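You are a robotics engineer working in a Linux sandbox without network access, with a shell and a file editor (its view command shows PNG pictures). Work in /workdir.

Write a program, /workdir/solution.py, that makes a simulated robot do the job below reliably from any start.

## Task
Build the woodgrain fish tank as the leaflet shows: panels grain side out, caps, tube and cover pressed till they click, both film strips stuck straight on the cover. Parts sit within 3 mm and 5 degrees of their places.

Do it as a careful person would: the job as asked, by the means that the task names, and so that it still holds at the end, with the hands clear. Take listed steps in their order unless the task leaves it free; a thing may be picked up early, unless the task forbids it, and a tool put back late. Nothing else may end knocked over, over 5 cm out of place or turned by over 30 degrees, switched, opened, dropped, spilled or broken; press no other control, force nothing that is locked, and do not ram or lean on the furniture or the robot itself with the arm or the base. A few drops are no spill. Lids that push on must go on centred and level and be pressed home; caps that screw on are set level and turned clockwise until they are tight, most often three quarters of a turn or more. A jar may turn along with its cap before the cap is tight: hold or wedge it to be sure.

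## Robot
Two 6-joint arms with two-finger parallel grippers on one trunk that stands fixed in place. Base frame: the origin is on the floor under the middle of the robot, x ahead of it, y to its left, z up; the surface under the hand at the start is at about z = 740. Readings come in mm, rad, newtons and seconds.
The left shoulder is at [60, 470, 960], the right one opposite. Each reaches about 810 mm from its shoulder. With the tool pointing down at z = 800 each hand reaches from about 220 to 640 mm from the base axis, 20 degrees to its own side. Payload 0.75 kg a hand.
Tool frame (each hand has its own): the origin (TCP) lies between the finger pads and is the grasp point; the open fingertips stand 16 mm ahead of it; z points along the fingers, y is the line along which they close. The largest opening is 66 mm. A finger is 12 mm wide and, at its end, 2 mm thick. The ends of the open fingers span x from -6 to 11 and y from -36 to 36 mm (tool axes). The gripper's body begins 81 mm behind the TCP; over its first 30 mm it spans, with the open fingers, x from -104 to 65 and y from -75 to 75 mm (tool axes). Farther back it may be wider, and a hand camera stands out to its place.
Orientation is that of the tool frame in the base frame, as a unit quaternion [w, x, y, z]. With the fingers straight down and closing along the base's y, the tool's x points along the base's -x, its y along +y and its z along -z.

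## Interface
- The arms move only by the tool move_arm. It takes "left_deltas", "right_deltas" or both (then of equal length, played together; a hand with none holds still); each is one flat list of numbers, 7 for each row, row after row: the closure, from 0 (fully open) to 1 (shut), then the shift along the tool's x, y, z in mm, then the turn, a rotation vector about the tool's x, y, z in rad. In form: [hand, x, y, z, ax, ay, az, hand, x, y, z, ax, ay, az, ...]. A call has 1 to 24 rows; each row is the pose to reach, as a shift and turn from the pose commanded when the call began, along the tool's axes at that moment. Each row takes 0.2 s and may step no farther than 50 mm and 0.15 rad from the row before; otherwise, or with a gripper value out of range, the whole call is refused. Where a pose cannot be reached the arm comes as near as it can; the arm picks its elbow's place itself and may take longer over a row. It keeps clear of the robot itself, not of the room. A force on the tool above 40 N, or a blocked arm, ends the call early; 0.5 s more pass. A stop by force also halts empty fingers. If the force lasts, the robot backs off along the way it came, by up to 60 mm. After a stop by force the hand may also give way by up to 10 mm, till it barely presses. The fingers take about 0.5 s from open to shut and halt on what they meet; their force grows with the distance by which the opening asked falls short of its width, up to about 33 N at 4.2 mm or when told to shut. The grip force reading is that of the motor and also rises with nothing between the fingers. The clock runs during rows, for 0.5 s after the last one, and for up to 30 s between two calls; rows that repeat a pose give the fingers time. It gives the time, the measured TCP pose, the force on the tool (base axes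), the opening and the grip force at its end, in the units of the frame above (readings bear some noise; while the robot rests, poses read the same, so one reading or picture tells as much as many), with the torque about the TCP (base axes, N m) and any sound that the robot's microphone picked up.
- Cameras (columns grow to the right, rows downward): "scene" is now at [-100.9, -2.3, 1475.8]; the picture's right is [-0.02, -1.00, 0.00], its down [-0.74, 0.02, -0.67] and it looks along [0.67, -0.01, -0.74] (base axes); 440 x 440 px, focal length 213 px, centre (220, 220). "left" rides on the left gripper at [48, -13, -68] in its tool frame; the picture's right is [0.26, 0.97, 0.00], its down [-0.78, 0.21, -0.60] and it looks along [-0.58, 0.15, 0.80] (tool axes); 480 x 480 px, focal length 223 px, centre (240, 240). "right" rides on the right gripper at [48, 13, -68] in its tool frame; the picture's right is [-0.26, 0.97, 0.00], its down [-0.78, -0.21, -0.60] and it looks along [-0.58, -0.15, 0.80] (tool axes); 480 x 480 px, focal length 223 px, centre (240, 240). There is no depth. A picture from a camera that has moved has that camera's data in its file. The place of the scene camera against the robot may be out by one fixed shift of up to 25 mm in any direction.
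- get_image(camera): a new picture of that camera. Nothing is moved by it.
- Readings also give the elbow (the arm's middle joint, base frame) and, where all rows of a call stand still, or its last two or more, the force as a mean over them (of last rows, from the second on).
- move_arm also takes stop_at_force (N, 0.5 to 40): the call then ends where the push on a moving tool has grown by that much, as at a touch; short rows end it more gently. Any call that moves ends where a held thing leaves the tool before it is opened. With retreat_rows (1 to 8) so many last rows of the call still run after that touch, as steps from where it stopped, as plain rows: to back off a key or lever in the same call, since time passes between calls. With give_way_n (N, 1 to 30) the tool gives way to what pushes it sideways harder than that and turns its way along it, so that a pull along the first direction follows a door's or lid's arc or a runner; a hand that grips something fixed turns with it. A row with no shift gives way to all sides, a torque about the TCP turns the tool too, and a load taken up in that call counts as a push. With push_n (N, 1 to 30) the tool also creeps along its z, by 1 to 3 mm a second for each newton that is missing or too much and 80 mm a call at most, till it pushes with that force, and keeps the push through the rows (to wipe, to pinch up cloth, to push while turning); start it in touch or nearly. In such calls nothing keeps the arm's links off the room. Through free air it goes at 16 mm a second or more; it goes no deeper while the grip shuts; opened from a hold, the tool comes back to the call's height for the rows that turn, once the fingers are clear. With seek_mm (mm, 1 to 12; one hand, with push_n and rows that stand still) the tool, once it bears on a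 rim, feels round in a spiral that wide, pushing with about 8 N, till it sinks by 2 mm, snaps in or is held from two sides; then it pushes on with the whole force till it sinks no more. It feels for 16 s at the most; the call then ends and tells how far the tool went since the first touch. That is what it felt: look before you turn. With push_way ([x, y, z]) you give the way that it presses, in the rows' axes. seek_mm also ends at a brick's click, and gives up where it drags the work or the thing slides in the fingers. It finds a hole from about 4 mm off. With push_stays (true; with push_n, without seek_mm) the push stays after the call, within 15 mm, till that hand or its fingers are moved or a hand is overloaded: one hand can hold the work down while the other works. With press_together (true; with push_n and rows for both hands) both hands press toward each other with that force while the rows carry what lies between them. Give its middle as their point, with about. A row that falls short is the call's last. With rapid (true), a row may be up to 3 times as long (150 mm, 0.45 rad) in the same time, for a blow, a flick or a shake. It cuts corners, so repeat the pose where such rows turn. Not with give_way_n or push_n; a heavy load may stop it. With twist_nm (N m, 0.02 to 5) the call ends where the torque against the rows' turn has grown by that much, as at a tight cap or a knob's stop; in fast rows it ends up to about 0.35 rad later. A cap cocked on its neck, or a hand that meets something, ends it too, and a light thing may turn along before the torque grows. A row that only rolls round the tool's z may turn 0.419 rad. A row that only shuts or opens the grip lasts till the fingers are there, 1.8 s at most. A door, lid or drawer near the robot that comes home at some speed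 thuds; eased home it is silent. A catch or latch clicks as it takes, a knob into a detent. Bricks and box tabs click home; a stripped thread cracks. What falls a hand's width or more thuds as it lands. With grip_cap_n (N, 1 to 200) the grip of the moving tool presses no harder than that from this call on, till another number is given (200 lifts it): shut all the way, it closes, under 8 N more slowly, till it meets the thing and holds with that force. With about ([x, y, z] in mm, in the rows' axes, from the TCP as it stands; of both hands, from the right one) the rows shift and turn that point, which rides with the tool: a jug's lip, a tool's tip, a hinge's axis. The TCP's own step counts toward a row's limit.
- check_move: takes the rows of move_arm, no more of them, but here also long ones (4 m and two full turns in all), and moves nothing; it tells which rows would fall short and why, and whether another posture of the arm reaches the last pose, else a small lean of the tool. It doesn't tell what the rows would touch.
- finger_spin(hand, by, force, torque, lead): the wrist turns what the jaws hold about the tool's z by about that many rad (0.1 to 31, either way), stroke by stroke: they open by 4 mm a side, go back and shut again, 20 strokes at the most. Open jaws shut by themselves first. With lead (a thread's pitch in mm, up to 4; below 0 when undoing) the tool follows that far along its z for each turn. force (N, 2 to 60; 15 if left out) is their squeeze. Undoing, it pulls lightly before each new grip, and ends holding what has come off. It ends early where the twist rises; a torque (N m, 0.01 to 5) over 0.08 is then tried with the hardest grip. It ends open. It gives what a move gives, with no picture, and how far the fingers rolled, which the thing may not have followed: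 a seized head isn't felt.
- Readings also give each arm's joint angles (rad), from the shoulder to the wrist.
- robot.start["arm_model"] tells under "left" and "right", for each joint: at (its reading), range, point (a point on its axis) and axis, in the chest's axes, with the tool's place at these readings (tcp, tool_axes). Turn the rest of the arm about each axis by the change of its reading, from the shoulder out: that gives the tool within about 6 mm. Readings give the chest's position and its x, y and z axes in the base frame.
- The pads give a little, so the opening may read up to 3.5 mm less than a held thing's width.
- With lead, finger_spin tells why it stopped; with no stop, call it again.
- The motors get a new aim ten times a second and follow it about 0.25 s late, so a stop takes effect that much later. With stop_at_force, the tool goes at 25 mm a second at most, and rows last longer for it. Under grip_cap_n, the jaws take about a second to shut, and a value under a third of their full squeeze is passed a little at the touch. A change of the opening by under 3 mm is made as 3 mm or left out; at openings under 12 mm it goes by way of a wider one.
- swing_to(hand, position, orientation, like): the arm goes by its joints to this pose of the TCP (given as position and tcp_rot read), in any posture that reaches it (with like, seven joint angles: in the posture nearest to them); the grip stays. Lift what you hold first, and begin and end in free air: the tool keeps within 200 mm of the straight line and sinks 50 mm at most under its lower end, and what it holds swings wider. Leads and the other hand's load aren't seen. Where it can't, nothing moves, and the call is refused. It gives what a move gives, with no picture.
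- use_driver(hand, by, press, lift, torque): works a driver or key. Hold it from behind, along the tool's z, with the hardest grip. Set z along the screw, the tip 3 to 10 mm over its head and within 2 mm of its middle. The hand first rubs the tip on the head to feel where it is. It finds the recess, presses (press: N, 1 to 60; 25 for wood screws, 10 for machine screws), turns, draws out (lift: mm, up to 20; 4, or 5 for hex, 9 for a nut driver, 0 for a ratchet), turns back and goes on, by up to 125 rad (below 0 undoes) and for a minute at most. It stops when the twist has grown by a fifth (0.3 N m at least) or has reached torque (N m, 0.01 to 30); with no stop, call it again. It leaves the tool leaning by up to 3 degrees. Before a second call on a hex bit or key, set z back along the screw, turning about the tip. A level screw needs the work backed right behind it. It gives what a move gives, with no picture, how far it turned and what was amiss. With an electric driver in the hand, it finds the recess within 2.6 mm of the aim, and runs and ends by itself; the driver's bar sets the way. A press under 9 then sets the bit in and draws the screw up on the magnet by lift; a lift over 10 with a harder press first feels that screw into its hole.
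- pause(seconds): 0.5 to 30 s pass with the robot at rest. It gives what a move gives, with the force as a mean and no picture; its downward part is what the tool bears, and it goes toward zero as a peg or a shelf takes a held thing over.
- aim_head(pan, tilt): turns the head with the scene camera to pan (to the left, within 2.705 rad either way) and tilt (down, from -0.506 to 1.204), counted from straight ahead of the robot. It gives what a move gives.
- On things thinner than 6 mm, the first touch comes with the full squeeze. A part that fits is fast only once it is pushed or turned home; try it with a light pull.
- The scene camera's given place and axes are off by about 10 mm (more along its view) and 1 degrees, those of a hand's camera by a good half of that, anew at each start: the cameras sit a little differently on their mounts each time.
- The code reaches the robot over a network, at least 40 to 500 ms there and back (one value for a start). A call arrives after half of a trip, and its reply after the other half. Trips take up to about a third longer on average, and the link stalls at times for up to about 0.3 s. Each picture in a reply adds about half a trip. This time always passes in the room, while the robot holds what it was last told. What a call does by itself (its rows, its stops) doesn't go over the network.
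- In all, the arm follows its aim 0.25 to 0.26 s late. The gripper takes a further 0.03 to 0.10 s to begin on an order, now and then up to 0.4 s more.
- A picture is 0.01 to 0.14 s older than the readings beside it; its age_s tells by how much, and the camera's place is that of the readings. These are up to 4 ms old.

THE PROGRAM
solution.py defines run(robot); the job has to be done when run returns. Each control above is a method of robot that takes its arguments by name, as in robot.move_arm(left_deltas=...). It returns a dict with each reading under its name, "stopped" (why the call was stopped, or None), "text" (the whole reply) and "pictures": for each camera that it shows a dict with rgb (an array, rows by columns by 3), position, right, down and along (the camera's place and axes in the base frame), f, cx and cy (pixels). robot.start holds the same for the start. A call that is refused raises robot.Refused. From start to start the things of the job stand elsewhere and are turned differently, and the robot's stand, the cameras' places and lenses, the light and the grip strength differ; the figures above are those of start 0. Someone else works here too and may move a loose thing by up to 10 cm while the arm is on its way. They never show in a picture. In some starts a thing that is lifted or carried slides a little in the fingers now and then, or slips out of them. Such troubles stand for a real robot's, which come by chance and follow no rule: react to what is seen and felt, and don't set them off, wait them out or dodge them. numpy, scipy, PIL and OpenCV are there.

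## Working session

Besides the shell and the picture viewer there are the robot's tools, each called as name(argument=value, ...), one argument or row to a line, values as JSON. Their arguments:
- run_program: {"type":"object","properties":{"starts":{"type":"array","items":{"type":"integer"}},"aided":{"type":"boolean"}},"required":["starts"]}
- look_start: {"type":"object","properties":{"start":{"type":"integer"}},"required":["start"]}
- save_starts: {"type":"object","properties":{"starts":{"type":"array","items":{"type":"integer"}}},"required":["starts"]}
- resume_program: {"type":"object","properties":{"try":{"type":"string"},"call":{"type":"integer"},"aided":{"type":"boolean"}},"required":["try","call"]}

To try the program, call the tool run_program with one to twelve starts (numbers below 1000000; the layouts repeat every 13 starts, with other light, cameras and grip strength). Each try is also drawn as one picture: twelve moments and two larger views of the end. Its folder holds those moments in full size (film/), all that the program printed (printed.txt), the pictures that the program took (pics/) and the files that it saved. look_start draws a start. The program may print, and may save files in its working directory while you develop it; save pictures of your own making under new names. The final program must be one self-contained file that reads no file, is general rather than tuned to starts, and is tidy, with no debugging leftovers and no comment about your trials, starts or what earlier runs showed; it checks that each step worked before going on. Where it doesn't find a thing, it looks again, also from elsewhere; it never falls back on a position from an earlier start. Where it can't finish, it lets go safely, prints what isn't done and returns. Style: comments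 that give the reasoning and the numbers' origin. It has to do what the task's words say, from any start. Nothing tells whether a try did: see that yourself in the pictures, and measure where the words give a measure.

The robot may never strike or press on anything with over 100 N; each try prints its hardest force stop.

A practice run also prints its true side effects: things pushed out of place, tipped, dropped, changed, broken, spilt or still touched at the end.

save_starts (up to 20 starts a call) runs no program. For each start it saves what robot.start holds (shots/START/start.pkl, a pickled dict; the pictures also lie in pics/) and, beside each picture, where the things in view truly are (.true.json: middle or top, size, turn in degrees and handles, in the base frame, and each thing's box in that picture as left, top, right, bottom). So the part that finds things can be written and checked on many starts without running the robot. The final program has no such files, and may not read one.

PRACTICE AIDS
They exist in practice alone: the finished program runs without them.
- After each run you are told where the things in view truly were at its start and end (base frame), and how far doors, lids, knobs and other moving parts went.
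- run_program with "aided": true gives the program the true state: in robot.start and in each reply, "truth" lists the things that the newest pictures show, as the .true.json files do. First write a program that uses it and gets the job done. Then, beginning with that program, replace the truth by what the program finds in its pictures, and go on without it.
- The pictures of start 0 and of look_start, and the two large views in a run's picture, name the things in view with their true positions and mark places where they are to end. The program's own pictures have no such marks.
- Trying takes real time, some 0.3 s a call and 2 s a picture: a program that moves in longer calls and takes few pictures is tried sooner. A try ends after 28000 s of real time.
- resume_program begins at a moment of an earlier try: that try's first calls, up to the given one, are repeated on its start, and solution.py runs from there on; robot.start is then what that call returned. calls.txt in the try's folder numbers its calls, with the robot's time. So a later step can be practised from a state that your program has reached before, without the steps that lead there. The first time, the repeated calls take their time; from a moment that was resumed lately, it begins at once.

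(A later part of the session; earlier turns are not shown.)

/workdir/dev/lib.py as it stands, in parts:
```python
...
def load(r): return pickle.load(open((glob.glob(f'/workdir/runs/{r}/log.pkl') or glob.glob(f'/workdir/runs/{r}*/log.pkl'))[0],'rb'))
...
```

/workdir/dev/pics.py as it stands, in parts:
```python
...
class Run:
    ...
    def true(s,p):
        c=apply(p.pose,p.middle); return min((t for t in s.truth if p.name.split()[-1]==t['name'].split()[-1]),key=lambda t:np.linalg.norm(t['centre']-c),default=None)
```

```bash
cd /workdir; cat src/55_plan.py src/60_skills.py
```

```text
# ----------------------------------------------------------------------------
# Planning: clear ways, good viewpoints, and which hand takes a part how.
# ----------------------------------------------------------------------------

class Room:
    """All that stands in a hand's way, as (piece, pose) pairs. A plan once made is checked
    with less `care`, so that a millimetre's correction doesn't overthrow it."""

    def __init__(self, placed, care=1.0):
        self.care = care
        corners = [apply(T, piece.points) for piece, T in placed]
        self.low, self.high = np.array([c.min(0) for c in corners]), np.array([c.max(0) for c in corners])
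        self.planes = [np.c_[piece.normals, piece.offsets] @ inv(T) for piece, T in placed]

    def admits(self, pose, points, margins):
        points = apply(pose, points)
        margins = np.broadcast_to(margins, len(points))
        low, high = points - margins[:, None], points + margins[:, None]
        for k in np.flatnonzero(((self.low < high.max(0)) & (self.high > low.min(0))).all(1)):
            near = ((self.low[k] < high) & (self.high[k] > low)).all(1)
            if ((points[near] @ self.planes[k][:, :3].T + self.planes[k][:, 3]).max(1) < margins[near]).any():
                return False
        return True

    def admits_arm(self, arm, angles, opening, extra=0.0):
        points, margins = arm.cloud(angles, opening)
        return np.isfinite(arm.strain(angles)) and self.admits(arm.pose_at(angles), points, self.care * margins + extra)

    def crowds(self, arm, angles, opening):
        """Whether the hand has less than 2.5 times the room that it needs."""
        points, margins = arm.cloud(angles, opening)
        return not self.admits(arm.pose_at(angles), points, margins + 1.5 * np.minimum(margins, 6))


def standing(bench, without=None):
    """The pieces of all that no hand carries."""
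    return [(piece, pose) for body in bench.solids() if not body.hand and not body.rides_on(without)
            for pose in [body.pose] for piece in body.pieces]


def carried(bench, arm):
    return [(piece, body.pose) for body in bench.solids() if body.hand is arm.tool for piece in body.pieces]


def clear_path(arm, goal, room, spare):
    """The shortest of a few paths up, over and down, by the joints, that keeps clear; else a detour.

    The margin grows to `spare` with the distance from the ends, as the arm cuts corners on its way."""
    def lifts(q):
        tucked = np.where([0, 1, 1, 0, 0, 0], PARK, q)
        straight = [arm.eased(arm.solve(shift(-z / 5, 0, z) @ arm.pose_at(q))) for z in (25, 80, 140) if arm.held]
        return [q, *straight, q - [0, 0.1, 0, 0, 0, 0], q - [0, 0.25, 0, 0, 0, 0], (q + tucked) / 2, tucked]

    def length(corners):
        """A load is also kept low, as it would tumble if it slipped out high up."""
        top = max(arm.pose_at(q)[2, 3] for q in corners) if arm.held else 0
        return np.linalg.norm(np.diff(corners, axis=0) * [1, 1, 0.6, 0.3, 0.3, 0.2], axis=1).sum() + top / 150

    def passes(q, margin):
        points, margins = arm.cloud(q, arm.width)
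        pose = arm.pose_at(q)
        return room.admits(pose, points, margins + margin) and (
            not arm.held or room.admits(pose @ arm.held.local, arm.held.skin, margin))

    def detours(q):
        options = q + arm.tool.world.random.normal(size=(40, 6)) * 0.25 - [0.1, 0.1, 0, 0, 0, 0]
        return itertools.islice((q for q in options if np.isfinite(arm.strain(q)) and passes(q, spare)), 12)

    def candidates():
        yield from sorted(([start, a, b, goal] for a in lifts(start) for b in lifts(goal)), key=length)
        yield from ([start, a, lifts(a)[-1], lifts(goal)[-1], goal] for a in detours(start))
        yield from ([start, lifts(start)[-1], lifts(b)[-1], b, goal] for b in detours(goal))

    start = arm.tool.angles
    for corners in candidates():
        fine = np.vstack([np.linspace(a, b, 8) for a, b in zip(corners, corners[1:])])
        places = np.r_[0, np.cumsum(strides(arm.side, fine))]
        ticks = np.linspace(0, places[-1], int(places[-1] / 15) + 2)[1:]
        path = resample(fine, places, ticks)
        margins = np.minimum(0.2 * np.minimum(ticks, places[-1] - ticks), spare)
        if all(passes(path[i], margins[i]) for i in np.argsort(-margins)[:-1]):
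            return list(path)
    return None


def uncertainty(part, other, cov):
    """How unsure the part's place on another thing is, in mm, in the worst direction at its ends."""
    ends = apply(part.pose, [part.skin.min(0), part.skin.max(0)])
    gain = part.gain() - other.gain()
    G = np.vstack([gain[:3] + np.cross(gain[3:].T, end).T for end in ends])
    return np.sqrt(np.linalg.eigvalsh(G @ cov @ G.T)[-1] / 2)


def viewpoints(arm, room, focus, farthest):
    """Joint angles, drawn at random, at which the arm's camera has a point in view."""
    count = 4000
    draw = functools.partial(arm.tool.world.random.uniform, size=count)
    poses = np.tile(np.eye(4), (count, 1, 1))
    poses[:, :3, :3] = Rotation.from_euler("ZYX", np.c_[draw(-3.2, 3.2), draw(2.2, 3.6), draw(-0.7, 0.7)]).as_matrix()
    # The fingers leave the upper half of the picture free.
    spots = unit(np.c_[draw(-0.3, 0.3), draw(-0.6, 0), np.ones(count)]) * draw(130, farthest)[:, None]
    poses[:, :3, 3] = focus - np.einsum("nij,nj->ni", poses[:, :3, :3], apply(arm.camera.local, spots))
    options = arm.solve(poses)
    return (q for q in options[arm.strain(options) < 1] if room.admits_arm(arm, q, OPEN, 25))


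def best_viewpoint(arm, options, part, other, lens):
    """The joint angles at which the arm's camera tells most about where the part is on the other thing."""
    bench = part.world

    def doubt_left(angles):
        saved, joints, width = bench.save(), arm.tool.joints, arm.width
        arm.stand(arm.reading_for(angles), OPEN)
        # The picture has to show both, not lean on what is thought to be known of either.
        for body in (part, bench.plinth):
            body.doubt([3, 3, 2, 0.5, 0.5, 1])
        marks = bench.marks(lens, [body for body in bench.bodies() if body is part or body.rides_on(bench.plinth)])
        H = marks.slopes()[marks.sure] / 1.2
        left = uncertainty(part, other, np.linalg.solve(np.eye(len(bench.cov)) + bench.cov @ (H.T @ H), bench.cov))
        arm.stand(joints, width)
        bench.restore(saved)
        return left

    return min(options, key=doubt_left)


def way_out(arm, part, pose, grasp, room):
    """Shifts that take the hand, with or without the part, from a grasp into free air:
    straight up or, for a small part under something, out from under it first."""
    tool = pose @ grasp.pose
    if not (part.stands or room.admits_arm(arm, arm.solve(tool), grasp.width)):
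        return None  # open fingers may straddle a peg that they meet once they are shut on a panel
    back = -30 * unit(tool[:3, 2] * [1, 1, 0]) + 2 * EZ
    for shifts in [[part.rise * EZ]] + [[back, back + part.rise * EZ]] * int(part.small):
        steps = [shift(*s) for a, b in zip([2 * EZ * bool(part.hand)] + shifts, shifts) for s in np.linspace(a, b, 4)]
        if (all(room.admits_arm(arm, arm.solve(step @ tool), grasp.opening + 2 * room.care) for step in steps)
                and not (part.small and not all(room.admits(step @ pose, part.middle[None], 7) for step in steps[1:]))):
            return shifts
    return None


class Holds:
    """The ways to hold a part at some poses, with their costs. Reach is worked out for all
    at once; whether there is room for the hand, only for those that come into question."""

    def __init__(self, part, hands, poses, room):
        self.part, self.hands, self.poses, self.room, self.extras = part, hands, poses, room, {}
        self.strains = np.tile([grasp.penalty / 2 for _, grasp in hands], (len(poses), 1))
        for arm in {arm for arm, _ in hands}:
            own = [k for k, hand in enumerate(hands) if hand[0] is arm]
            tools = np.array(poses)[:, None] @ np.array([hands[k][1].pose for k in own])
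            self.strains[:, own] += np.maximum(*(arm.strain(arm.solve(shift(z=z) @ tools)) for z in (0, part.rise)))
        self.costs = self.strains.copy()

    def confirm(self, i, k):
        """Looks into the room round a hold. Tells whether its cost stands."""
        (arm, grasp), pose, part = self.hands[k], self.poses[i], self.part
        key = arm, (pose @ grasp.pose).round(2).tobytes()
        if key not in self.extras:
            opening = grasp.opening if part.stands else grasp.width
            crowded = not part.small and self.room.crowds(arm, arm.solve(pose @ grasp.pose), opening)
            self.extras[key] = 1.5 * crowded if way_out(arm, part, pose, grasp, self.room) else np.inf
        cost, self.costs[i, k] = self.costs[i, k], self.strains[i, k] + self.extras[key]
        return cost == self.costs[i, k]


# One hand's carrying of a part to a pose.
Leg = collections.namedtuple("Leg", "cost arm grasp start goal")


def overhang(grasp):
    """How far out toward the part's +y end the palm stands."""
    return grasp.pose[1, 3] - 100 * grasp.pose[1, 2]


def legs(starts, goals, end=0):
    """The possible legs between two sets of holds, the cheapest first. With an `end`
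    (1 or -1), only those that leave the other end of the part free."""
    unused = np.array([np.inf if end * overhang(grasp) < -25 else 0.0 for _, grasp in starts.hands])
    while True:
        costs = starts.costs.min(0) + goals.costs.min(0) + unused
        k = costs.argmin()
        i, j = starts.costs[:, k].argmin(), goals.costs[:, k].argmin()
        if np.isinf(costs[k]):
            return
        if starts.confirm(i, k) and goals.confirm(j, k):
            unused[k] = np.inf
            yield Leg(costs[k], *starts.hands[k], starts.poses[i], goals.poses[j])


def free_spots(part, room):
    """Places on the board, with room round them, where a part can be set down to be gripped anew."""
    for x, y in itertools.product(range(-120, 121, 40), range(-360, 361, 40)):
        spot = part.world.board.pose @ shift(x, y, -part.skin[:, 2].min())
        if not part.small:
            poses = [spot @ pose for pose in turned(np.eye(4), 0, 360, 30)]
            yield from ([pose] for pose in poses if room.admits(pose @ shift(z=9), part.skin, 8))
        elif abs(y) < 210 and room.admits(spot, [[0, 0, 23]], 22):
            if part.hand or part.pose[2, 2] < 0.5:
                yield from ([spot @ rest] for rest in part.rests[1:])
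            yield [spot @ pose for pose in turned(np.eye(4), 0, 360, 15)]


def meeting_spots():
    """Poses in the air between the arms at which one hand may pass a part to the other."""
    for y, yaw, roll in itertools.product((-80, 80), range(0, 360, 30), (0, -45, 45)):
        yield [shift(380, y, 950) @ turn(2, yaw * DEG) @ turn(1, roll * DEG)]


def hands_pass(first, second, rise):
    """Whether the taking hand can come in beside the giving one, and that one then draw back."""
    def angles(leg, back):
        return leg.arm.solve(first.goal @ leg.grasp.pose @ shift(z=-back))

    return np.isfinite(first.arm.strain(angles(first, rise))) and all(
        Room(first.arm.pieces(angles(first, a), first.grasp.opening)).admits_arm(second.arm, angles(second, b), 40, 20)
        for a, b in ((0, 0), (0, rise), (rise, 0)))


def plan_route(part, goals, arms, regrip=None, last_hands=None):
    """The best single leg from where the part is to one of the goals; or the best
    two, with a `regrip` between them that is either "on the board" or "in the air"."""
    room, any_hands = Room(standing(part.world, part), 0.3 if part.hand else 1), list(itertools.product(arms, part.grasps))
    first_hands = [(arm, arm.grasp._replace(pose=inv(part.local))) for arm in arms if arm.held is part] or any_hands
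    here = Holds(part, first_hands, [part.pose], room)
    if part.hand:
        here.costs[:], here.confirm = 0, lambda i, k: True
    if not regrip:
        return list(itertools.islice(legs(here, Holds(part, first_hands, goals, room)), 1))

    there, routes, rests = Holds(part, last_hands or any_hands, goals, room), [], regrip == "on the board"
    spots, ends, tries = (free_spots(part, room), [0], 1) if rests else (meeting_spots(), [1, -1], 18 if part.hand else 6)
    for spot, end in itertools.product(spots, ends):
        seconds = list(itertools.islice(legs(Holds(part, there.hands, spot[:1], room), there, end), tries))
        firsts = itertools.islice(legs(here, Holds(part, first_hands, spot, room), -end), tries) if seconds else []
        routes += [[a, b] for a in firsts for b in seconds
                   if rests or (a.arm is not b.arm and hands_pass(a, b, part.rise))]
    return min(routes, key=lambda route: route[0].cost + route[1].cost, default=None)


def plan_pass(panel, arms):
    """The two legs by which a panel gets to the other hand. That one keeps its palm well out over an end,
    so that there is room to pass it back. Given the choice, each hand takes the end that it needs at the
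    short panels' seats: with the grain toward the robot, that is the end on the other hand's side."""
    hands = [(arm, grasp) for arm in arms for grasp in panel.grasps
             if abs(overhang(grasp)) > 78 and (panel.hand or overhang(grasp) * SIDE[arm.side] < 0)]
    return plan_route(panel, sum(meeting_spots(), []), arms, "in the air", hands)


# ----------------------------------------------------------------------------
# Looking and getting about
# ----------------------------------------------------------------------------

# Postures of the left hand from which its camera overlooks its half of the table, high above
# all things: x, y, z, then heading, tilt and roll in degrees. The right hand mirrors them.
# They differ in every joint, so the same pictures calibrate the arm.
LOOKOUTS = ((480, 250, 990, -100, -10, 10), (420, 120, 980, -60, 10, 20), (300, 120, 970, -20, 0, -30),
            (300, 330, 1000, -10, 0, 0), (540, 190, 1000, -10, 10, -10), (500, 380, 1000, 0, 0, -25))


class Scout:
    """Keeps the bench's model true to what the cameras show."""

    def __init__(self, robot):
        self.robot, self.bench = robot, Bench()
        self.rig = Rig(robot, self.bench)
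        scene = robot.start["pictures"]["scene"]
        pose = shift(*scene["position"])
        pose[:3, :3] = Rotation.from_matrix(np.transpose([scene["right"], scene["down"], scene["along"]])).as_matrix()
        self.head = Node(self.bench, "scene", None, pose)
        self.head.doubt([15, 15, 20, 1, 1, 1])
        self.lenses = {arm: View(robot.start["pictures"][arm.side], arm.camera) for arm in self.rig.arms}

    def picture(self, camera):
        return View(self.robot.get_image(camera=camera.name)["pictures"][camera.name], camera)

    def room(self, arm):
        return Room(standing(self.bench) + carried(self.bench, self.rig.other(arm)))

    def travel(self, arm, angles):
        require(np.isfinite(arm.strain(angles)), "out of reach")
        if np.abs(angles - arm.tool.angles).max() < 0.03:
            return
        path = clear_path(arm, angles, self.room(arm), 22) or clear_path(arm, angles, self.room(arm), 10)
        require(path, "no clear way")
        require(self.rig.follow({arm: path}, 150 if arm.held else 210), "stopped on the way")
        if arm.held:
            arm.held.unsettle(1)

    def travel_to_look(self, arm, angles, opening=OPEN):
        """Where there is room, the hand then opens wide, as its fingers would hide half of the picture."""
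        if self.room(arm).admits_arm(arm, angles, OPEN, 3):
            opening = OPEN
        self.rig.grip({arm: min(arm.opening, opening)})
        self.travel(arm, angles)
        self.rig.grip({arm: opening})

    def stand_aside(self, arm):
        """Takes an arm out of the other's way."""
        self.travel(arm, np.r_[0.1, PARK[1:3], arm.tool.angles[3:] if arm.held else PARK[3:]])
        if arm.adrift:
            self.rig.swing(arm, arm.aim)

    def make_way_for(self, arm):
        other = self.rig.other(arm)
        try:
            self.stand_aside(other)
        except Trouble:
            self.stand_aside(arm)
            self.stand_aside(other)

    def look(self, camera):
        """Updates the filter from a new picture. A part that isn't where it was expected is
        sought nearby, and failing that counts as lost."""
        bench, view = self.bench, self.picture(camera)
        bodies = [finger for arm in self.rig.arms for finger in arm.fingers] + bench.bodies()
        saved = bench.save()
        supports = bench.fit(view, bodies)
        seen = {part: tally(supports[body] for body in part.group) for part in bench.parts if part.found and not part.seated}
        strays = [part for part, (share, count) in seen.items() if share < 0.5 and count * (1 - share) > 7 + part.radius / 6]
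        if strays:
            bench.restore(saved)
            supports = bench.fit(view, [body for body in bodies if not any(map(body.rides_on, strays))])
        for part in strays:
            share, count = seen[part]
            # Poor light may explain half of the edges missing; whether a hand still has it, the fingers tell.
            part.mark(self.seek_nearby(part, view, count) or share > 0.33 or bool(part.hand))
        view.supports = bench.support(view, bodies) if strays else supports
        return view

    def seek_nearby(self, part, view, expected):
        """Tells whether the view shows the part a little way off, and if so puts it there."""
        bench, saved = self.bench, self.bench.save()
        fingers = [finger for arm in self.rig.arms if arm.held is part for finger in arm.fingers]
        for mm in (4,) if part.hand else (2, 12):
            part.unsettle(mm)
            if part.hand:
                part.hand.loosen(1)
            elif not part.stands:
                part.doubt([0, 0, 0, 0, 5, 0])  # a panel may have flopped over in its slot
            supports = bench.fit(view, part.group + fingers)
            share, count = tally(supports[body] for body in part.group)
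            if share > 0.7 and count > expected / 2 and not part.doubled:
                part.unsettle(mm / 2)  # one picture may mislead
                return True
            bench.restore(saved)
        return False

    def inspect(self, part, arm):
        """Finds a part anew in close views from three sides; one view can't tell how a cap lies."""
        focus, ways, sights = apply(part.pose, part.middle), [], []

        def way(angles):
            return unit(apply(arm.pose_at(angles), arm.camera.local[:3, 3]) - focus)

        open_view = Room(standing(self.bench, part))
        options = [q for q in itertools.islice(viewpoints(arm, self.room(arm), focus, 170 + part.radius), 30)
                   if open_view.admits(shift(*focus), np.outer(np.arange(15, 130, 5), way(q)), 4)]
        require(options, "no place to look from")
        for _ in range(3):
            angles = min(options, key=lambda q: max((way(q) @ other for other in ways), default=-way(q)[2]))
            ways.append(way(angles))
            self.travel_to_look(arm, angles)
            part.mark(False)
            sights.append(Sight(self.bench, self.look(arm.camera)))
        find(part, sights)
        part.inspected = True

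    def lookout(self, arm, index):
        x, y, z, heading, tilt, roll = LOOKOUTS[index] * np.array([1, SIDE[arm.side]] * 3)
        return inverse(arm.side, shift(x, y, z) @ turn(2, heading * DEG) @ turn(1, np.pi - tilt * DEG) @ turn(2, roll * DEG))

    def get_bearings(self):
        """Finds the board, and each hand camera's place against it, from scratch."""
        bench = self.bench
        for arm in self.rig.arms:
            self.rig.swing(arm, PARK)
        view = self.picture(self.head)
        find_board(bench, view)
        require(bench.fit(view, bench.bodies())[bench.board][0] > 0.5, "the board isn't in sight")
        sights = [Sight(bench, view)]
        for part in (bench.leaflet, bench.plinth):
            find(part, sights)
        for arm in self.rig.arms:
            for index in range(len(LOOKOUTS)):
                self.travel(arm, self.lookout(arm, index))
                view, saved = self.picture(arm.camera), bench.save()
                bench.fit(view, arm.fingers)
                shares = [share for share, count in bench.fit(view, bench.bodies()).values() if count > 15]
                if len(shares) > 2 and np.mean(shares) > 0.78:
                    break
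                bench.restore(saved)
            else:
                raise Trouble(f"the {arm.side} camera's pictures don't match the scene")
            sights.append(Sight(bench, view))
        self.search(sights, 4)
        return True

    def search(self, sights=(), at_least=1):
        """Looks from one lookout after another till all parts are found."""
        bench, arms = self.bench, [arm for arm in self.rig.arms if not arm.held]
        order = range(1 if sights else 0, len(LOOKOUTS))
        if not sights:
            for arm in self.rig.arms:
                self.stand_aside(arm)
            sights = [Sight(bench, self.look(self.head))]
        for batch in (order[:at_least + 1], order[at_least + 1:]):
            for arm in arms if batch else ():
                for index in batch:
                    self.travel_to_look(arm, self.lookout(arm, index))
                    sights.append(Sight(bench, self.look(arm.camera)))
                self.stand_aside(arm)
            for sight in sights:
                sight.predict(bench)
            for part in bench.parts:
                if not part.found and not part.seated:
                    find(part, sights)
            if all(part.found for part in bench.parts):
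                bench.complete_sights = bench.complete_sights or sights
                break
        else:
            bench.complete_sights = []  # what was taken for clutter in them may have been the part on the move
        for part in bench.parts:
            part.sought = True

    def take_stock(self, *needed):
        """Searches for what is needed and lost. Anything else that is lost may lie in the way, and is searched for once."""
        if any(not part.found and (part in needed or not part.sought) for part in self.bench.parts):
            self.search()
```

```bash
cd /workdir; awk -F'[][]' '$2>=224' runs/046_start174/dbg.txt | cut -c1-190 | grep -v "look [lr] 0.[89][0-9]/[0-9]*$" | head -120
```

```text
[224]   look l 0.92/628 long panel 0.53/51 cap 0.50/8
[224] SEATED [ 0.1 -0.3  0.1  0.   0.  -0. ]
[224] checkpoint
[224] ===== 8 advance cap clock None
[224] plan_route cap  
[224] plan_route cap  
[224] plan_route cap right 1.1 at [-1. -1. 20.] dir [ 0.4  0.4 -0.8] to [318. -16. 750.] + left 0.2 at [ 2. -3. 18.] dir [ 0.1 -0.1 -1. ] to [403. 203. 797.] 10s
[224] plan_route cap right 2.1 at [-12.   4.   8.] dir [ 0.9 -0.3 -0.3] to [365. -22. 757.] + left 1.2 at [-13.   5.  11.] dir [ 0.8 -0.3 -0.5] to [403. 203. 797.] 49s
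[224] pick cap right
[232] clasp True width 14.4 off [ 0.8  0.  -0.3  0.   0.2  0. ] 
[234]   look r 0.92/392 cap* 0.73/26 cap 0.66/38
[234] plan_route cap  
[234] plan_route cap right 0.2 at [-0. -0. 20.] dir [ 0.4  0.4 -0.8] to [318. -16. 750.] + left 0.2 at [ 2. -3. 18.] dir [ 0.1 -0.1 -1. ] to [403. 203. 797.] 29s
[234] set_down right
[236]   look r 0.89/289 film strip 0.69/26 cap* 0.48/21
[241] plan_route cap left 0.2 at [-2. -2. 18.] dir [-0.1 -0.1 -1. ] to [403. 203. 798.] 
[241] plan_route cap  
[241] pick cap left
[248] clasp True width 14.3 off [ 0.6  0.  -0.6  0.   0.1  0. ] 
[250]   look l 0.92/452 cover 0.62/40 cap* 0.73/33
[250] plan_route cap left 0.0 at [-3. -3. 17.] dir [-0.1 -0.1 -1. ] to [403. 203. 797.] 
[250] insert left
[253]   look l 0.89/385 long panel 0.53/30 cap* 0.57/21
[256]   look r 0.93/557 finger* 0.67/12 finger* 0.67/18 finger* 0.62/13 film strip 0.50/12 cap* 0.67/9
[258]   look l 0.93/362 cap* 0.71/31
[259]   look r 0.91/539 finger* 0.50/18 finger* 0.53/19 finger* 0.54/13 film strip 0.58/12 cap* 0.78/9
[261]   look r 0.92/519 finger* 0.63/19 finger* 0.67/18 film strip 0.58/12 cap* 0.70/10
[261] height 2.5 at [ 0.1  0.7  2.5 -0.   0.1 -0.2] +-1.1 
[262] push 3 tip [402.8 203.1 807.9] force [-0.7 -0.6  6.2] 2s
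[263] push 8 tip [402.7 203.2 807.6] force [ 0.8 -0.8  9.3] 
[264] push 12 tip [402.6 203.3 807.3] force [ 1.7 -0.2 13.7] 
[265] push 16 tip [402.5 203.3 807.1] force [ 2.4 -1.4 17.5] 2s
[266]   >> None | heard: snap
[266] push 20 tip [402.6 203.2 806.2] force [ 2.7 -3.5 19.9] 2s
[267] push 3 tip [402.5 203.2 806.5] force [ 1.2 -0.3 10.6] 2s
[268] push 0.15 tip [402.4 203.2 806.7] force [-1.7  0.7  3.4] 2s
[271]   look r 0.94/548 finger* 0.54/13 film strip 0.67/12
[271] SEATED [ 0.1  0.2  0.1 -0.   0.  -0. ]
[271] checkpoint
[271] ===== 9 advance cap clock None
[271] best_station [35.3 -9.9 -0.4] -> None 21s
[271] TROUBLE no hand can take it there
[273] search
[274]   look s 0.89/317 tank 0.64/58 film strip 0.58/12
[285] find cap False [ 193. -233.   -1. -119.   16.  119.] 7s
[289]   look l 0.93/548 short panel 0.58/36 film strip 0.66/32
[303] find cap True [ 193. -233.   -2. -120.   15.  120.] 9s
[303] plan_route cap right 2.8 at [-11.   0.  12.] dir [ 0.8  0.  -0.6] to [405. -12. 798.] 
[303] pick cap right
[305]   look r 0.79/286 hood 0.59/134
[308] clasp True width 14.4 off [ 0.2  0.  -0.9  0.   0.   0. ] 
[310]   look r 0.95/236 cap* 0.79/29
[310] plan_route cap right 0.5 at [-11.   0.   9.] dir [ 0.8 -0.  -0.6] to [405. -12. 798.] 
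[310] insert right
[313]   look r 0.86/537 film strip 0.36/22 cap* 0.77/31
[315]   look l 0.87/748 long panel 0.69/162 film strip 0.69/74 cap* 1.00/14
[317]   look r 0.84/491 plinth 0.57/69 film strip 0.59/39 cap* 0.77/30
[318]   look l 0.87/712 long panel 0.69/163 tube 0.67/24 cap* 0.80/10
[320]   look l 0.87/698 long panel 0.68/160 tube 0.59/22 cap* 0.91/11
[320] height 13.6 at [ 2.9 -2.6 13.5 -0.5  0.   0.1] +-1.1 
[321] push 4 tip [407.8 -11.3 819.9] force [ 1.3  2.5 10.1] 5s
[322] push 6 tip [407.8 -11.4 819.9] force [-1.2 -0.5 10. ] 
[322] height 13.7 at [ 2.2 -1.9 13.7 -0.1 -0.  -0.4] +-1.1 
[323] push 4 tip [406.  -13.4 819.8] force [-1.2 -1.6  6.9] 4s
[324] push 6 tip [406.1 -13.5 819.8] force [ 1.9  1.3 10.8] 
[324] height 13.7 at [ 0.1 -0.2 13.6  0.3  0.3 -0.4] +-1.2 
[325] push 4 tip [405.6 -13.9 820. ] force [-2.7 -3.7  7.9] 4s
[326] push 6 tip [405.8 -13.7 819.9] force [ 0.3  0.9 11.9] 
[326] height 13.8 at [-0.1  0.1 13.7  0.2  0.6 -0.2] +-1.2 
[327] push 4 tip [407.1 -12.9 819.9] force [-1.9 -4.7  8. ] 4s
[328] push 6 tip [407.  -12.5 820. ] force [0.  1.7 8.1] 
[328] height 13.8 at [ 1.1 -1.1 13.8 -0.2  0.3  0.3] +-1.2 
[329] push 4 tip [408.3 -13.  817. ] force [ 0.9 -1.1  3.9] 5s
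[330] push 6 tip [409.2 -13.5 816.2] force [1.2 3.1 4.2] 
[330] height 10.0 at [ 0.1 -3.3 10.  -0.2  0.5 -0.3] +-1.3 
[331] push 3 tip [410.9 -15.3 814.4] force [1.  1.4 4.2] 
[332]   look l 0.93/608 tube 0.59/22 cap* 0.90/10
[332] height 8.6 at [ 2.  -9.4  8.4 -0.6  1.3 -0.1] +-1.5 
[334]   look r 0.88/432 plinth 0.61/44 cap* 0.79/29
[335]   look l 0.93/602 cap* 1.00/9
[337]   look l 0.94/591 tube 0.65/23 cap* 1.00/11
[337] height 13.4 at [ 3.2 -2.9 13.4 -0.3  0.3 -0.4] +-1.1 
[338] push 4 tip [403.2 -16.2 819.6] force [0.9 0.3 9.6] 5s
[339] push 6 tip [403.1 -16.2 819.6] force [-0.3  0.1  9.1] 
[339] height 13.9 at [ 1.2 -1.2 13.9  0.1 -0.  -0.3] +-1.2 
[340] push 4 tip [401.5 -17.8 819.8] force [-1.  -1.9  6.7] 4s
[341] push 6 tip [401.6 -17.8 819.8] force [ 1.3  0.7 10.2] 
[341] height 14.0 at [-0.4  0.4 14.   0.2  0.3 -0.2] +-1.2 
[342] push 4 tip [402.  -17.5 819.8] force [-2.2 -5.5  8.5] 4s
[343] push 6 tip [402.1 -17.3 819.8] force [ 0.8  0.  12.3] 
[343] height 14.1 at [ 0.1 -0.1 14.   0.1  0.3 -0. ] +-1.2 
[344] push 4 tip [402.7 -17.  819.4] force [-0.3 -4.4  8.2] 4s
[345] push 6 tip [402.6 -16.7 819.4] force [ 1.7  1.2 10.8] 
[345] height 13.7 at [ 0.7 -0.7 13.7  0.4  0.4 -0.4] +-1.2 
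[346] push 4 tip [403.6 -15.8 819.6] force [-0.4 -3.6  7.2] 4s
[347] push 6 tip [403.8 -15.5 819.6] force [ 2.7  2.3 11.1] 
[347] height 13.9 at [ 1.9 -1.9 13.9  0.1  0.3 -0.3] +-1.3 
[348] push 3 tip [403.8 -15.6 819.6] force [-0.1  0.2  9. ] 
[349]   look l 0.94/595 cap* 1.00/13
[349] height 14.0 at [ 1.6 -2.1 13.7  0.3  2.3 -0.4] +-1.6 
[351]   look r 0.87/426 film strip 0.64/36 cap* 0.81/31
[352]   look l 0.93/615 cap* 1.00/12
[354]   look l 0.93/603 tube 0.70/23 cap* 0.91/11
[354] height 12.7 at [ 1.5 -3.2 12.6 -0.7  0.6 -0.3] +-1.1 
[355] push 4 tip [404.9 -18.1 818.7] force [3.1 2.1 7.6] 7s
[356] push 6 tip [405.2 -18.2 818.6] force [2.9 2.5 9.2] 4s
[356] height 12.9 at [-0.2 -3.4 12.8  0.6  0.  -1.4] +-1.2 
[357] push 4 tip [405.5 -19.7 818.3] force [ 3.2 -0.7  7.8] 8s
[358] push 6 tip [406.2 -20.3 818. ] force [2.1 0.8 9. ] 6s
[358] height 12.3 at [-2.3 -4.4 12.3  0.8  0.1 -1.4] +-1.3 
[359] push 4 tip [406.6 -21.1 817.9] force [ 0.4 -4.1  8.3] 20s
[360] push 6 tip [406.8 -20.7 817.7] force [4.  2.4 7.8] 16s
[360] height 12.1 at [-2.7 -5.1 12.   0.5  0.3 -1.2] +-1.3 
[361] push 4 tip [408.1 -22.7 815.3] force [ 1.6 -4.   5. ] 9s
[362] push 6 tip [408.  -25.5 811.4] force [2.  0.3 6.2] 5s
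[362] height 5.9 at [-7.6 -6.3  5.7  0.5  1.6 -1.3] +-1.3 
[363] push 4 tip [407.8 -20.9 811.4] force [ -2.3 -12.3  13.7] 50s
[364] push 6 tip [408.7 -20.2 811.4] force [1.9 4.7 9.7] 112s
[364] height 5.7 at [-2.1 -7.   5.6  0.4  0.4 -1. ] +-1.4 4s
[365] push 3 tip [408.5 -20.5 811.4] force [1.7 1.6 8.3] 42s
```

```bash
cd /workdir; cat src/70_build.py
```

```text
# ----------------------------------------------------------------------------
# Fitting parts into their seats
# ----------------------------------------------------------------------------

# A part's place: its pose on the host, the way in (poses against that one), the height
# under which it counts as entered, and whether it has to be pressed till it clicks.
Seat = collections.namedtuple("Seat", "host pose way entered clicks")

HOME = 4.5  # a part that is home may still look up to so high above its place
SEATED = [0.8, 0.8, 0.4, 0.3, 0.3, 0.5]  # its play there, in mm and degrees


def straight_way(first, last):
    return [shift(z=first), shift(z=last)]


def tilted_way(length, entry, lead):
    """For a part with 1 mm of play lengthwise, too little to hit: one end goes in ahead and short
    of its stop, is pushed up to that, and so leaves all the play to the other end."""
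    tilt = turn(0, -lead / length)
    return [shift(0, -2.5, entry + 6 + lead / 2) @ tilt, shift(0, -2.5, entry + lead / 5) @ tilt,
            shift(0, 2, entry - lead / 6) @ tilt, shift(0, 1.5, entry - lead)]


def height(part, seat):
    """How far the part's highest end is above its place."""
    return (apply(part.pose, part.skin) - apply(seat.host.pose @ seat.pose, part.skin))[:, 2].max()


def beside(part, seat):
    """Whether the part's foot has gone past its seat on the outside; a panel's would then be 7 mm off."""
    foot = part.skin[part.skin[:, 2] < part.skin[:, 2].min() + 1]
    return np.linalg.norm((apply(part.pose, foot) - apply(seat.host.pose @ seat.pose, foot))[:, :2], axis=1).max() > 4.5


def distance(part, seat):
    return np.linalg.norm(apply(part.pose, part.middle) - apply(seat.host.pose @ seat.pose, part.middle))


def taken(seat, parts):
    return any(part.seated and distance(part, seat) < 14 for part in parts)


class Builder(Handler):
    def stations(self):
        """Places to which the plinth can be slid, with their costs: first where it is, then the best ones.

        The arms reach it best near the robot, but from under 25 mm behind the board's middle, or over 40 mm
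        aside, it leaves no room at the film's ends. Turned a little, it offers one of them its far side."""
        bench, plinth = self.bench, self.bench.plinth
        room, rim = Room(standing(bench, plinth)), plinth.skin[plinth.skin[:, 2] > 7]
        best, weights = bench.board.pose @ shift(32, -12), np.array([1, 0.6, 0, 0, 0, 120]) / 15
        yield np.linalg.norm(untwist(inv(best) @ plinth.pose) * weights) - 1.5, plinth.pose
        grid = np.array(list(itertools.product(range(-16, 65, 8), range(-60, 85, 12), [0], [0], [0], np.arange(-12, 13, 4) * DEG)))
        costs = np.linalg.norm(grid * weights, axis=1)
        for k in costs.argsort():
            way = untwist(inv(plinth.pose) @ best @ twist(grid[k]))
            if all(room.admits(plinth.pose @ twist(way * share), rim, 5 * share) for share in np.linspace(1, 0.2, 9)):
                yield costs[k], best @ twist(grid[k])

    def best_station(self, efforts):
        """The one, if any, where these efforts are least, even if a slide ends 5 mm and 2 degrees off."""
        bench, plinth = self.bench, self.bench.plinth

        def total_at(station, most):
            saved, total = bench.save(), 0
            plinth.local = inv(plinth.parent.pose) @ station
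            try:
                for total in itertools.accumulate(efforts(), np.hypot):
                    if total >= most:
                        break
            except Trouble:
                total = most
            bench.restore(saved)
            return min(total, most)

        best, least = None, np.inf
        for index, (cost, station) in enumerate(itertools.islice(self.stations(), 120)):  # each takes about a second
            if cost + 1.5 >= least:  # the efforts hardly ever come to less
                break
            if total_at(station, least - cost) < least - cost:
                misses = np.array([[x, y, 0, 0, 0, 0.4 * DEG * x * y] for x in (-1, 1) for y in (-1, 1)]) * (5 if index else 2)
                cost += np.mean([total_at(station @ twist(miss), 10) for miss in misses])
                best, least = (station, cost) if cost < least else (best, least)
        return best

    def shift_plinth(self, goal):
        """It trails behind the corner by which it is dragged, so each pull takes the one that is farthest out.
        Once the tank is in, only the caps can be gripped; it swings freely round those, so the pulls are short."""
        require(goal is not None, "no hand can take it there")
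        bench, plinth = self.bench, self.bench.plinth
        handles = [plinth] + [part for part in bench.panels + bench.caps if part.seated]
        for near_enough in (4, 10, 12, 12):
            way = untwist(inv(plinth.pose) @ goal)
            far = np.linalg.norm(way * [1, 1, 0, 0, 0, 120])
            if far < near_enough:
                return
            way *= min(15 / far, 1) if bench.tank.seated else 1
            hands = [(arm, grasp._replace(pose=pose, penalty=grasp.penalty + 2 * part.small - lead / 8))
                     for arm in self.rig.arms if not arm.held for part in handles for grasp in part.grasps
                     for pose in [inv(plinth.pose) @ part.pose @ grasp.pose]
                     for lead in [np.linalg.norm((goal - plinth.pose) @ pose[:, 3])]]
            room = Room(standing(bench))
            here = Holds(plinth, hands, [plinth.pose], room)
            options = (leg for share in (1, 0.5) for leg in legs(here, Holds(plinth, hands, [plinth.pose @ twist(way * share)], room)))
            leg = next(options, None)
            require(leg, "no hand can take hold of the plinth")
            self.slide(plinth, leg)

    def goals(self, part, seat):
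        pose = seat.host.pose @ seat.pose
        return [pose @ spin for spin in turned(np.eye(4), 0, 360, 15)] if part.small else [pose]

    def effort(self, part, seat):
        """The cost of the best hold that takes the part to its seat; dearer if it has to be gripped anew on the way."""
        hands, room = [(arm, grasp) for arm in self.rig.arms for grasp in part.grasps], Room(standing(self.bench, part))

        def cost(starts, goals):
            return next((leg.cost / 2 for leg in legs(starts, goals)), np.inf)

        if part.hand or part.parent is seat.host:
            there = Holds(part, hands, self.goals(part, seat)[:1], room)
            return cost(there, there)
        here, there = Holds(part, hands, [part.pose], room), Holds(part, hands, self.goals(part, seat), room)
        return min(cost(here, there), 3 + max(cost(here, here), cost(there, there)))

    def efforts_ahead(self):
        """Plays the steps that are left through on the model."""
        loose = [part for part in self.bench.parts if not part.seated]
        for _, parts, seat in steps(self.bench):
            if not taken(seat, parts):
                part = next(part for part in parts if part in loose)
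                if len(parts) > 1 or not part.found:  # then it isn't known where the part will come from
                    part.put(seat.host, seat.pose, SEATED)
                yield self.effort(part, seat)
                part.put(seat.host, seat.pose, SEATED)
                loose.remove(part)

    def best_route(self, parts, seat):
        parts = [part for part in parts if part.hand or np.isfinite(self.effort(part, seat))]
        for regrip in (None, "on the board" if all(part.stands for part in parts) else "in the air"):
            routes = {part: plan_route(part, self.goals(part, seat), self.rig.arms, regrip) for part in parts}
            if any(routes.values()):
                return min((option for option in routes.items() if option[1]), key=lambda option: sum(leg.cost for leg in option[1]))
        return None, None

    def advance(self, parts, seat):
        """Takes the next step that brings one of the parts toward the seat. Tells whether it is in."""
        if taken(seat, parts):
            return True
        self.take_stock(seat.host, *parts)
        loose = [part for part in parts if part.found and not part.seated]
        require(loose and seat.host.found, "a part isn't in sight")
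        # A part that is in a hand or on the seat goes before its likes.
        loose = [part for part in loose if part.hand] or [part for part in loose if distance(part, seat) < 14] or loose
        if seat.clicks and distance(loose[0], seat) < 6 and not loose[0].hand and not loose[0].balked:
            return self.press_home(loose[0], seat)
        part, route = self.best_route(loose, seat)
        if not route:
            station = self.best_station(lambda: [min(self.effort(part, seat) for part in loose)])
            for part in loose:  # with no way at all, they may not lie as they were thought to
                part.mark(station is not None or bool(part.hand))
            self.shift_plinth(station)
            part, route = self.best_route(loose, seat)
        for arm in self.rig.arms:
            # Passing a panel to and fro is slow, so that gets a second try with the same grip.
            if arm.held and (not route or arm.held.balked > (arm.held in self.bench.panels)):
                return self.give_up_grip(arm, self.goals(arm.held, seat))
        if not route and loose[0] in self.bench.panels:  # one that lies flat may have to change hands twice
            part, route = loose[0], plan_pass(loose[0], self.rig.arms)
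        require(route, "no hand can take it there")
        leg = route[0]
        if not part.hand:
            self.pick(part, leg.arm, leg.grasp)
        elif len(route) == 1:
            self.insert(leg.arm, seat._replace(pose=inv(seat.host.pose) @ leg.goal))
        elif part.stands:
            self.set_down(leg.arm, leg.goal)
        else:
            self.hand_over(*route)
        return False

    def persist(self, step, *args):
        """Repeats a step till it says that it is done, mending troubles on the way."""
        troubles = []
        for _ in range(30):
            try:
                if step(*args):
                    return
            except (Trouble, self.robot.Refused, np.linalg.LinAlgError) as trouble:
                troubles.append(str(trouble))
                self.recover()
                require(troubles.count(troubles[-1]) < 6, troubles[-1])
        raise Trouble("it gets no farther")

    def push(self, arm, force, pose=None, offsets=((0, 0),) * 3):
        """Bears down at the present height, where the hand is or at offsets from a pose."""
        pose = arm.tool.pose if pose is None else pose
        drop = (apply(arm.tool.pose, TIP) - apply(pose, TIP))[2]
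        self.rig.command({arm: [arm.pushing(shift(x, y, drop) @ pose, -force * EZ) for x, y in offsets]})

    def ease(self, arm):
        """Takes the push off, but for a trace that keeps the arm from springing back up."""
        self.push(arm, 0.15)

    def press(self, arm, most):
        """Pushes ever harder till something clicks or the fingers slip. It ends with a light
        push, as a click that came only while the next picture is taken would go unheard."""
        clicks, start = self.rig.clicks, arm.tool.pose
        for force in range(8, most + 1, 4):
            self.push(arm, force, start)
            if self.rig.clicks > clicks or np.linalg.norm(apply(arm.tool.pose, TIP) - apply(start, TIP)) > 3.5:
                break
        self.push(arm, 3)

    def press_home(self, part, seat):
        """Presses on top of a part that sits in its seat. By the task it clicks at 25 N
        at the latest; the joints' friction may take 10 N more."""
        hands = [(arm, grasp) for arm in self.rig.arms for grasp in part.presses]
        holds, clicks = Holds(part, hands, [part.pose], Room(standing(self.bench, part))), self.rig.clicks
        for leg in itertools.islice(legs(holds, holds), 1):
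            shifts = self.approach(part, leg.arm, leg.grasp._replace(pose=shift(z=4) @ leg.grasp.pose))
            self.rig.follow({leg.arm: leg.arm.line(part.pose @ leg.grasp.pose)}, 15, free=False)
            self.push(leg.arm, 3)
            if self.rig.clicks == clicks:
                self.press(leg.arm, 36)
            self.ease(leg.arm)
            self.bench.plinth.unsettle(1.5)
            if self.rig.clicks > clicks:
                part.seated = True
                part.put(seat.host, seat.pose, SEATED)
            self.withdraw(leg.arm, shifts)
            self.look(leg.arm.camera)
        part.balked += not part.seated
        require(part.seated, f"the {part.name} won't click")
        return True

    def rub(self, arm, seat, at_least):
        """Circles ever wider round the aim under a light push, till a part that stands on its seat's rim drops
        in. The soft arm takes up most of these circles; the part goes round by a millimetre or two."""
        angles = np.linspace(0, 2.5 * np.pi, 13)
        aim, clicks = seat.host.pose @ seat.pose @ inv(arm.held.local), self.rig.clicks
        for count in range(1, 6):
            self.push(arm, 4, aim, 1.2 * count * np.c_[np.cos(angles), np.sin(angles)])
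            self.push(arm, 6)
            if self.rig.clicks > clicks or (count >= at_least and height(arm.held, seat) < seat.entered):
                break
        self.push(arm, 3)

    def insert(self, arm, seat):
        part, rig, clicks = arm.held, self.rig, self.rig.clicks
        shallow = seat.entered < HOME  # too much so to see whether the part has entered

        def tool(offset):
            return seat.host.pose @ seat.pose @ offset @ inv(part.local)

        def clicked():
            return seat.clicks and rig.clicks > clicks

        def lower_than(limit):
            part.unsettle(1)
            self.bench.plinth.unsettle(1.5)
            self.look(camera)
            return clicked() or (height(part, seat) < limit and not beside(part, seat))

        self.make_way_for(arm)
        self.travel(arm, arm.solve(tool(shift(z=part.rise))))
        self.look(arm.camera)
        camera = self.watch(arm, part, seat.host, seat.host.pose @ seat.pose)
        self.look(camera)
        # Where it catches, it is tried again about a millimetre off the aim.
        for attempt, mm in enumerate((0, 0.3, 0.8)):
            self.reach(arm, tool(seat.way[0]), 40, tries=1)
            self.look(arm.camera)
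            self.look(camera)
            require(seat.host.found, "the work has been moved")
            require(arm.feels(arm.grasp), f"the {part.name} has slipped out")
            if not Room(standing(self.bench), 0).admits_arm(arm, arm.solve(tool(shift(z=2))), arm.width):
                part.balked += 1
                raise Trouble(f"the {part.name} has turned in the fingers")
            aside = shift(*self.bench.random.normal(0, mm, 2))
            rig.follow({arm: arm.line(*(tool(aside @ pose) for pose in seat.way[1:]))}, 15, free=False)
            if not lower_than(seat.entered) or (shallow and not clicked()):
                if seat.entered > 10:
                    continue  # rubbed, a panel, the tank or the tube would only swing round between the pads
                self.rub(arm, seat, shallow * (3 + attempt))
                if not lower_than(max(seat.entered, HOME)):
                    continue
            if seat.way[-1][2, 3] > 5:
                rig.follow({arm: arm.line(tool(shift(z=1)))}, 30, free=False)
            self.push(arm, 3)
            if seat.clicks and not clicked():
                self.press(arm, 24 if part.small else 28)  # as much as the grip bears
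            if clicked() or (lower_than(HOME) and not (shallow and seat.clicks and attempt < 2)):
                break
        else:
            part.unsettle(3)
            part.balked += 1
            raise Trouble(f"the {part.name} won't go home")
        self.ease(arm)
        part.seated = clicked() or not seat.clicks
        self.let_go(arm, seat.host, seat.pose, SEATED)
        part.seated |= clicked()
        if not part.seated:
            part.doubt([0, 0, 1.5, 2, 2, 0])
        self.bench.plinth.unsettle(1.5)
        self.look(camera)


def steps(bench):
    """The leaflet's steps 2 to 8: what is to be done, the parts that can serve, and the seat."""
    plinth, (x, y) = bench.plinth, POSTS[0]
    for name, parts, yaw, out in (("back", bench.panels[2:], 180, x), ("front", bench.panels[2:], 0, x),
                                  ("right", bench.panels[:2], 90, y), ("left", bench.panels[:2], -90, y)):
        way = tilted_way(np.ptp(parts[0].skin[:, 1]), 40, 12)
        yield f"the {name} panel", parts, Seat(plinth, turn(2, yaw * DEG) @ shift(-out, 0, FLOOR), way, 37, False)
    for name, post in zip(("back left", "back right", "front left", "front right"), POSTS):
        yield f"the {name} cap", bench.caps, Seat(plinth, shift(*post, POST_TOP), straight_way(16, 2.5), 5, True)
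    way = tilted_way(200, 40, 12)
    yield "the tank", [bench.tank], Seat(plinth, shift(z=FLOOR), [shift(z=14) @ way[0], *way], 37, False)
    yield "the hood", [bench.hood], Seat(bench.tank, shift(z=115), straight_way(12, -0.5), 2.7, False)
    yield "the tube", [bench.tube], Seat(bench.hood, shift(LAMP, 0, 20), tilted_way(136, 19, 9), 16, True)
    yield "the cover", [bench.cover], Seat(bench.hood, shift(PADS, 0, 9), straight_way(28, 0), 3, True)
```

```bash
cd /workdir; ls runs/046_start174/pics | grep png | tail -40 | tr '\n' ' '; awk -F'[][]' '$2>=150 && $2<=192' runs/046_start174/dbg.txt | cut -c1-190 | grep -v "look [lr] 0.[89][0-9]/[0-9]*$" | head -40; head -30 runs/046_start174/dbg.txt | grep find; awk -F'[][]' '$2>=365' runs/046_start174/dbg.txt | cut -c1-200
```

```text
272_right.png 275_right.png 280_right.png 283_left.png 289_left.png 293_left.png 296_right.png 298_left.png 299_right.png 301_right.png 311_right.png 315_scene.png 318_left.png 320_left.png 323_right.png 325_right.png 328_left.png 331_left.png 333_left.png 335_left.png 338_right.png 340_right.png 342_right.png 344_right.png 348_right.png 353_right.png 356_right.png 358_left.png 360_right.png 361_left.png 363_left.png 376_left.png 378_right.png 379_left.png 381_left.png 394_left.png 396_right.png 397_left.png 399_left.png 412_left.png [150] push 3 tip [454.6 203.4 785.3] force [ 1.8 -0.9  2.3] 
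[151]   look r 0.96/280 short panel* 1.00/20
[151] height 1.4 at [-0.  -0.5  1.  -0.4  0.4 -0. ] +-1.1 
[152] push 0.15 tip [454.8 203.6 785.3] force [1.6 1.6 0.8] 2s
[155] SEATED [-0.2 -0.1  0.   0.1  0.1  0.1]
[155] checkpoint
[155] ===== 6 advance cap clock None
[155] plan_route cap left 0.4 at [ 0. -1. 20.] dir [ 0.1 -0.4 -0.9] to [538. 205. 797.] 
[155] plan_route cap  
[155] plan_route cap  
[155] plan_route cap  
[155] pick cap left
[159]   look l 0.83/302 cap(LOST) 0.00/30
[159] inspect cap left
[164]   look l 0.94/187 hood 0.65/31
[166]   look l 0.92/250 tube 0.51/37
[166] find cap True [-142. -111.    0.   -0.   -0.    0.] 
[166] TROUBLE the cap needed a closer look
[167] plan_route cap left 0.2 at [ 1. -3. 18.] dir [ 0.  -0.1 -1. ] to [538. 205. 797.] 
[167] plan_route cap  
[167] plan_route cap  
[167] plan_route cap  
[167] pick cap left
[169]   look l 0.85/544 film strip 0.53/59 tube 0.54/35
[174] clasp True width 14.8 off [ 1.   0.   0.5 -0.   0.1  0. ] 
[176]   look l 0.93/460 tube 0.52/23 cap* 0.84/31
[176] plan_route cap left 0.1 at [ 1. -5. 19.] dir [ 0.  -0.1 -1. ] to [538. 205. 796.] 
[176] insert left
[178]   look l 0.88/426 tank 0.66/85 cap* 0.77/31
[180]   look r 0.97/398 cap* 1.00/4
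[182]   look l 0.92/357 cap* 0.69/29
[183]   look r 0.98/354 cap* 0.00/0
[185]   look r 0.98/347 cap* 1.00/1
[185] height 2.5 at [-0.1  0.2  2.5  0.3  0.2 -0.1] +-1.3 
[186] push 3 tip [539.6 205.  808.4] force [ 3.6 -3.2  8.4] 2s
[187]   >> None | heard: snap
[187] push 8 tip [539.3 205.3 807.2] force [ 2.9 -2.1  9.4] 
[188] push 3 tip [539.3 205.3 807.3] force [ 1.  -0.3  6.6] 
[189] push 0.15 tip [539.3 205.5 807.6] force [ 1.3 -0.6  3.7] 
[192] SEATED [ 0.5 -0.   0.1  0.   0.   0. ]
[3] find leaflet True [334.  30.  -9.   0.   0.  -5.] 
[3] find plinth True [38. 22. -0. -0.  1.  6.] 
[29] find hood True [ 154. -352.    0.   -0.   -0.  -91.] 6s
[29] find cover True [ -28. -300.    0.   -0.   -0.    0.] 9s
[29] find tank True [ 92. 271.  -1.   0.   0.   0.] 4s
[29] find cap True [-122. -189.   -0.    0.    0.   -2.] 14s
[29] find cap True [ 144. -148.   -0.    0.    0.    6.] 15s
[29] find cap True [ 161. -201.    0.    0.    0.    1.] 45s
[29] find cap True [ 194. -233.   -1. -122.   10.  122.] 38s
[365] push 3 tip [408.5 -20.5 811.4] force [1.7 1.6 8.3] 42s
[366]   look l 0.93/613 tube 0.62/21 cap 0.67/9 cap* 1.00/12
[366] height 5.8 at [ -2.2 -11.9   5.7   0.5   1.4  -0. ] +-1.6 
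[366] TROUBLE the cap won't go home
[368] plan_route cap right 0.5 at [-11.   0.   8.] dir [ 0.8  0.  -0.6] to [397. -17. 799.] 51s
```

```bash
cd /workdir; python - <<'EOF'
import cv2,numpy as np
n='000_scene 342_right 344_right 348_right 353_right 360_right'.split()
import os
ims=[]
for k in n:
    p=f'runs/046_start174/pics/{k}.png'
    if not os.path.exists(p): p='runs/046_start174/pics/315_scene.png'
    ims.append(cv2.resize(cv2.imread(p),(560,560),interpolation=cv2.INTER_CUBIC))
cv2.imwrite('v/a.png',np.vstack([np.hstack(ims[:3]),np.hstack(ims[3:])]))
EOF
grep -n "cap" runs/044_start174/dbg.txt | head -8; ls shots | head -3; python - <<'EOF'
import json,glob
f=sorted(glob.glob('/workdir/shots/5/pics/*scene*.true.json'))
print(f)
for t in json.load(open(f[0])):
    if 'cap' in str(t.get('name')) or 'stand' in str(t.get('name')): print(t)
EOF
```

```text
18:[29] find cap True [-122. -189.   -0.    0.    0.   -9.] 17s
19:[29] find cap True [ 144. -148.   -0.    0.    0.    4.] 17s
20:[29] find cap True [ 161. -201.   -0.    0.    0.   -2.] 43s
21:[29] find cap True [ 179. -229.   -1.   12.   89.  -12.] 38s
84:[113]   look r 0.96/606 tube 0.53/19 cap 0.67/9
128:[167] ===== 6 advance cap clock None
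129:[167] plan_route cap left 0.4 at [ 0. -1. 20.] dir [ 0.1 -0.4 -0.9] to [540. 208. 796.] 
130:[167] plan_route cap  
0
1
10
['/workdir/shots/5/pics/000_scene.true.json']Traceback (most recent call last):
  File "<stdin>", line 5, in <module>
AttributeError: 'str' object has no attribute 'get'
```

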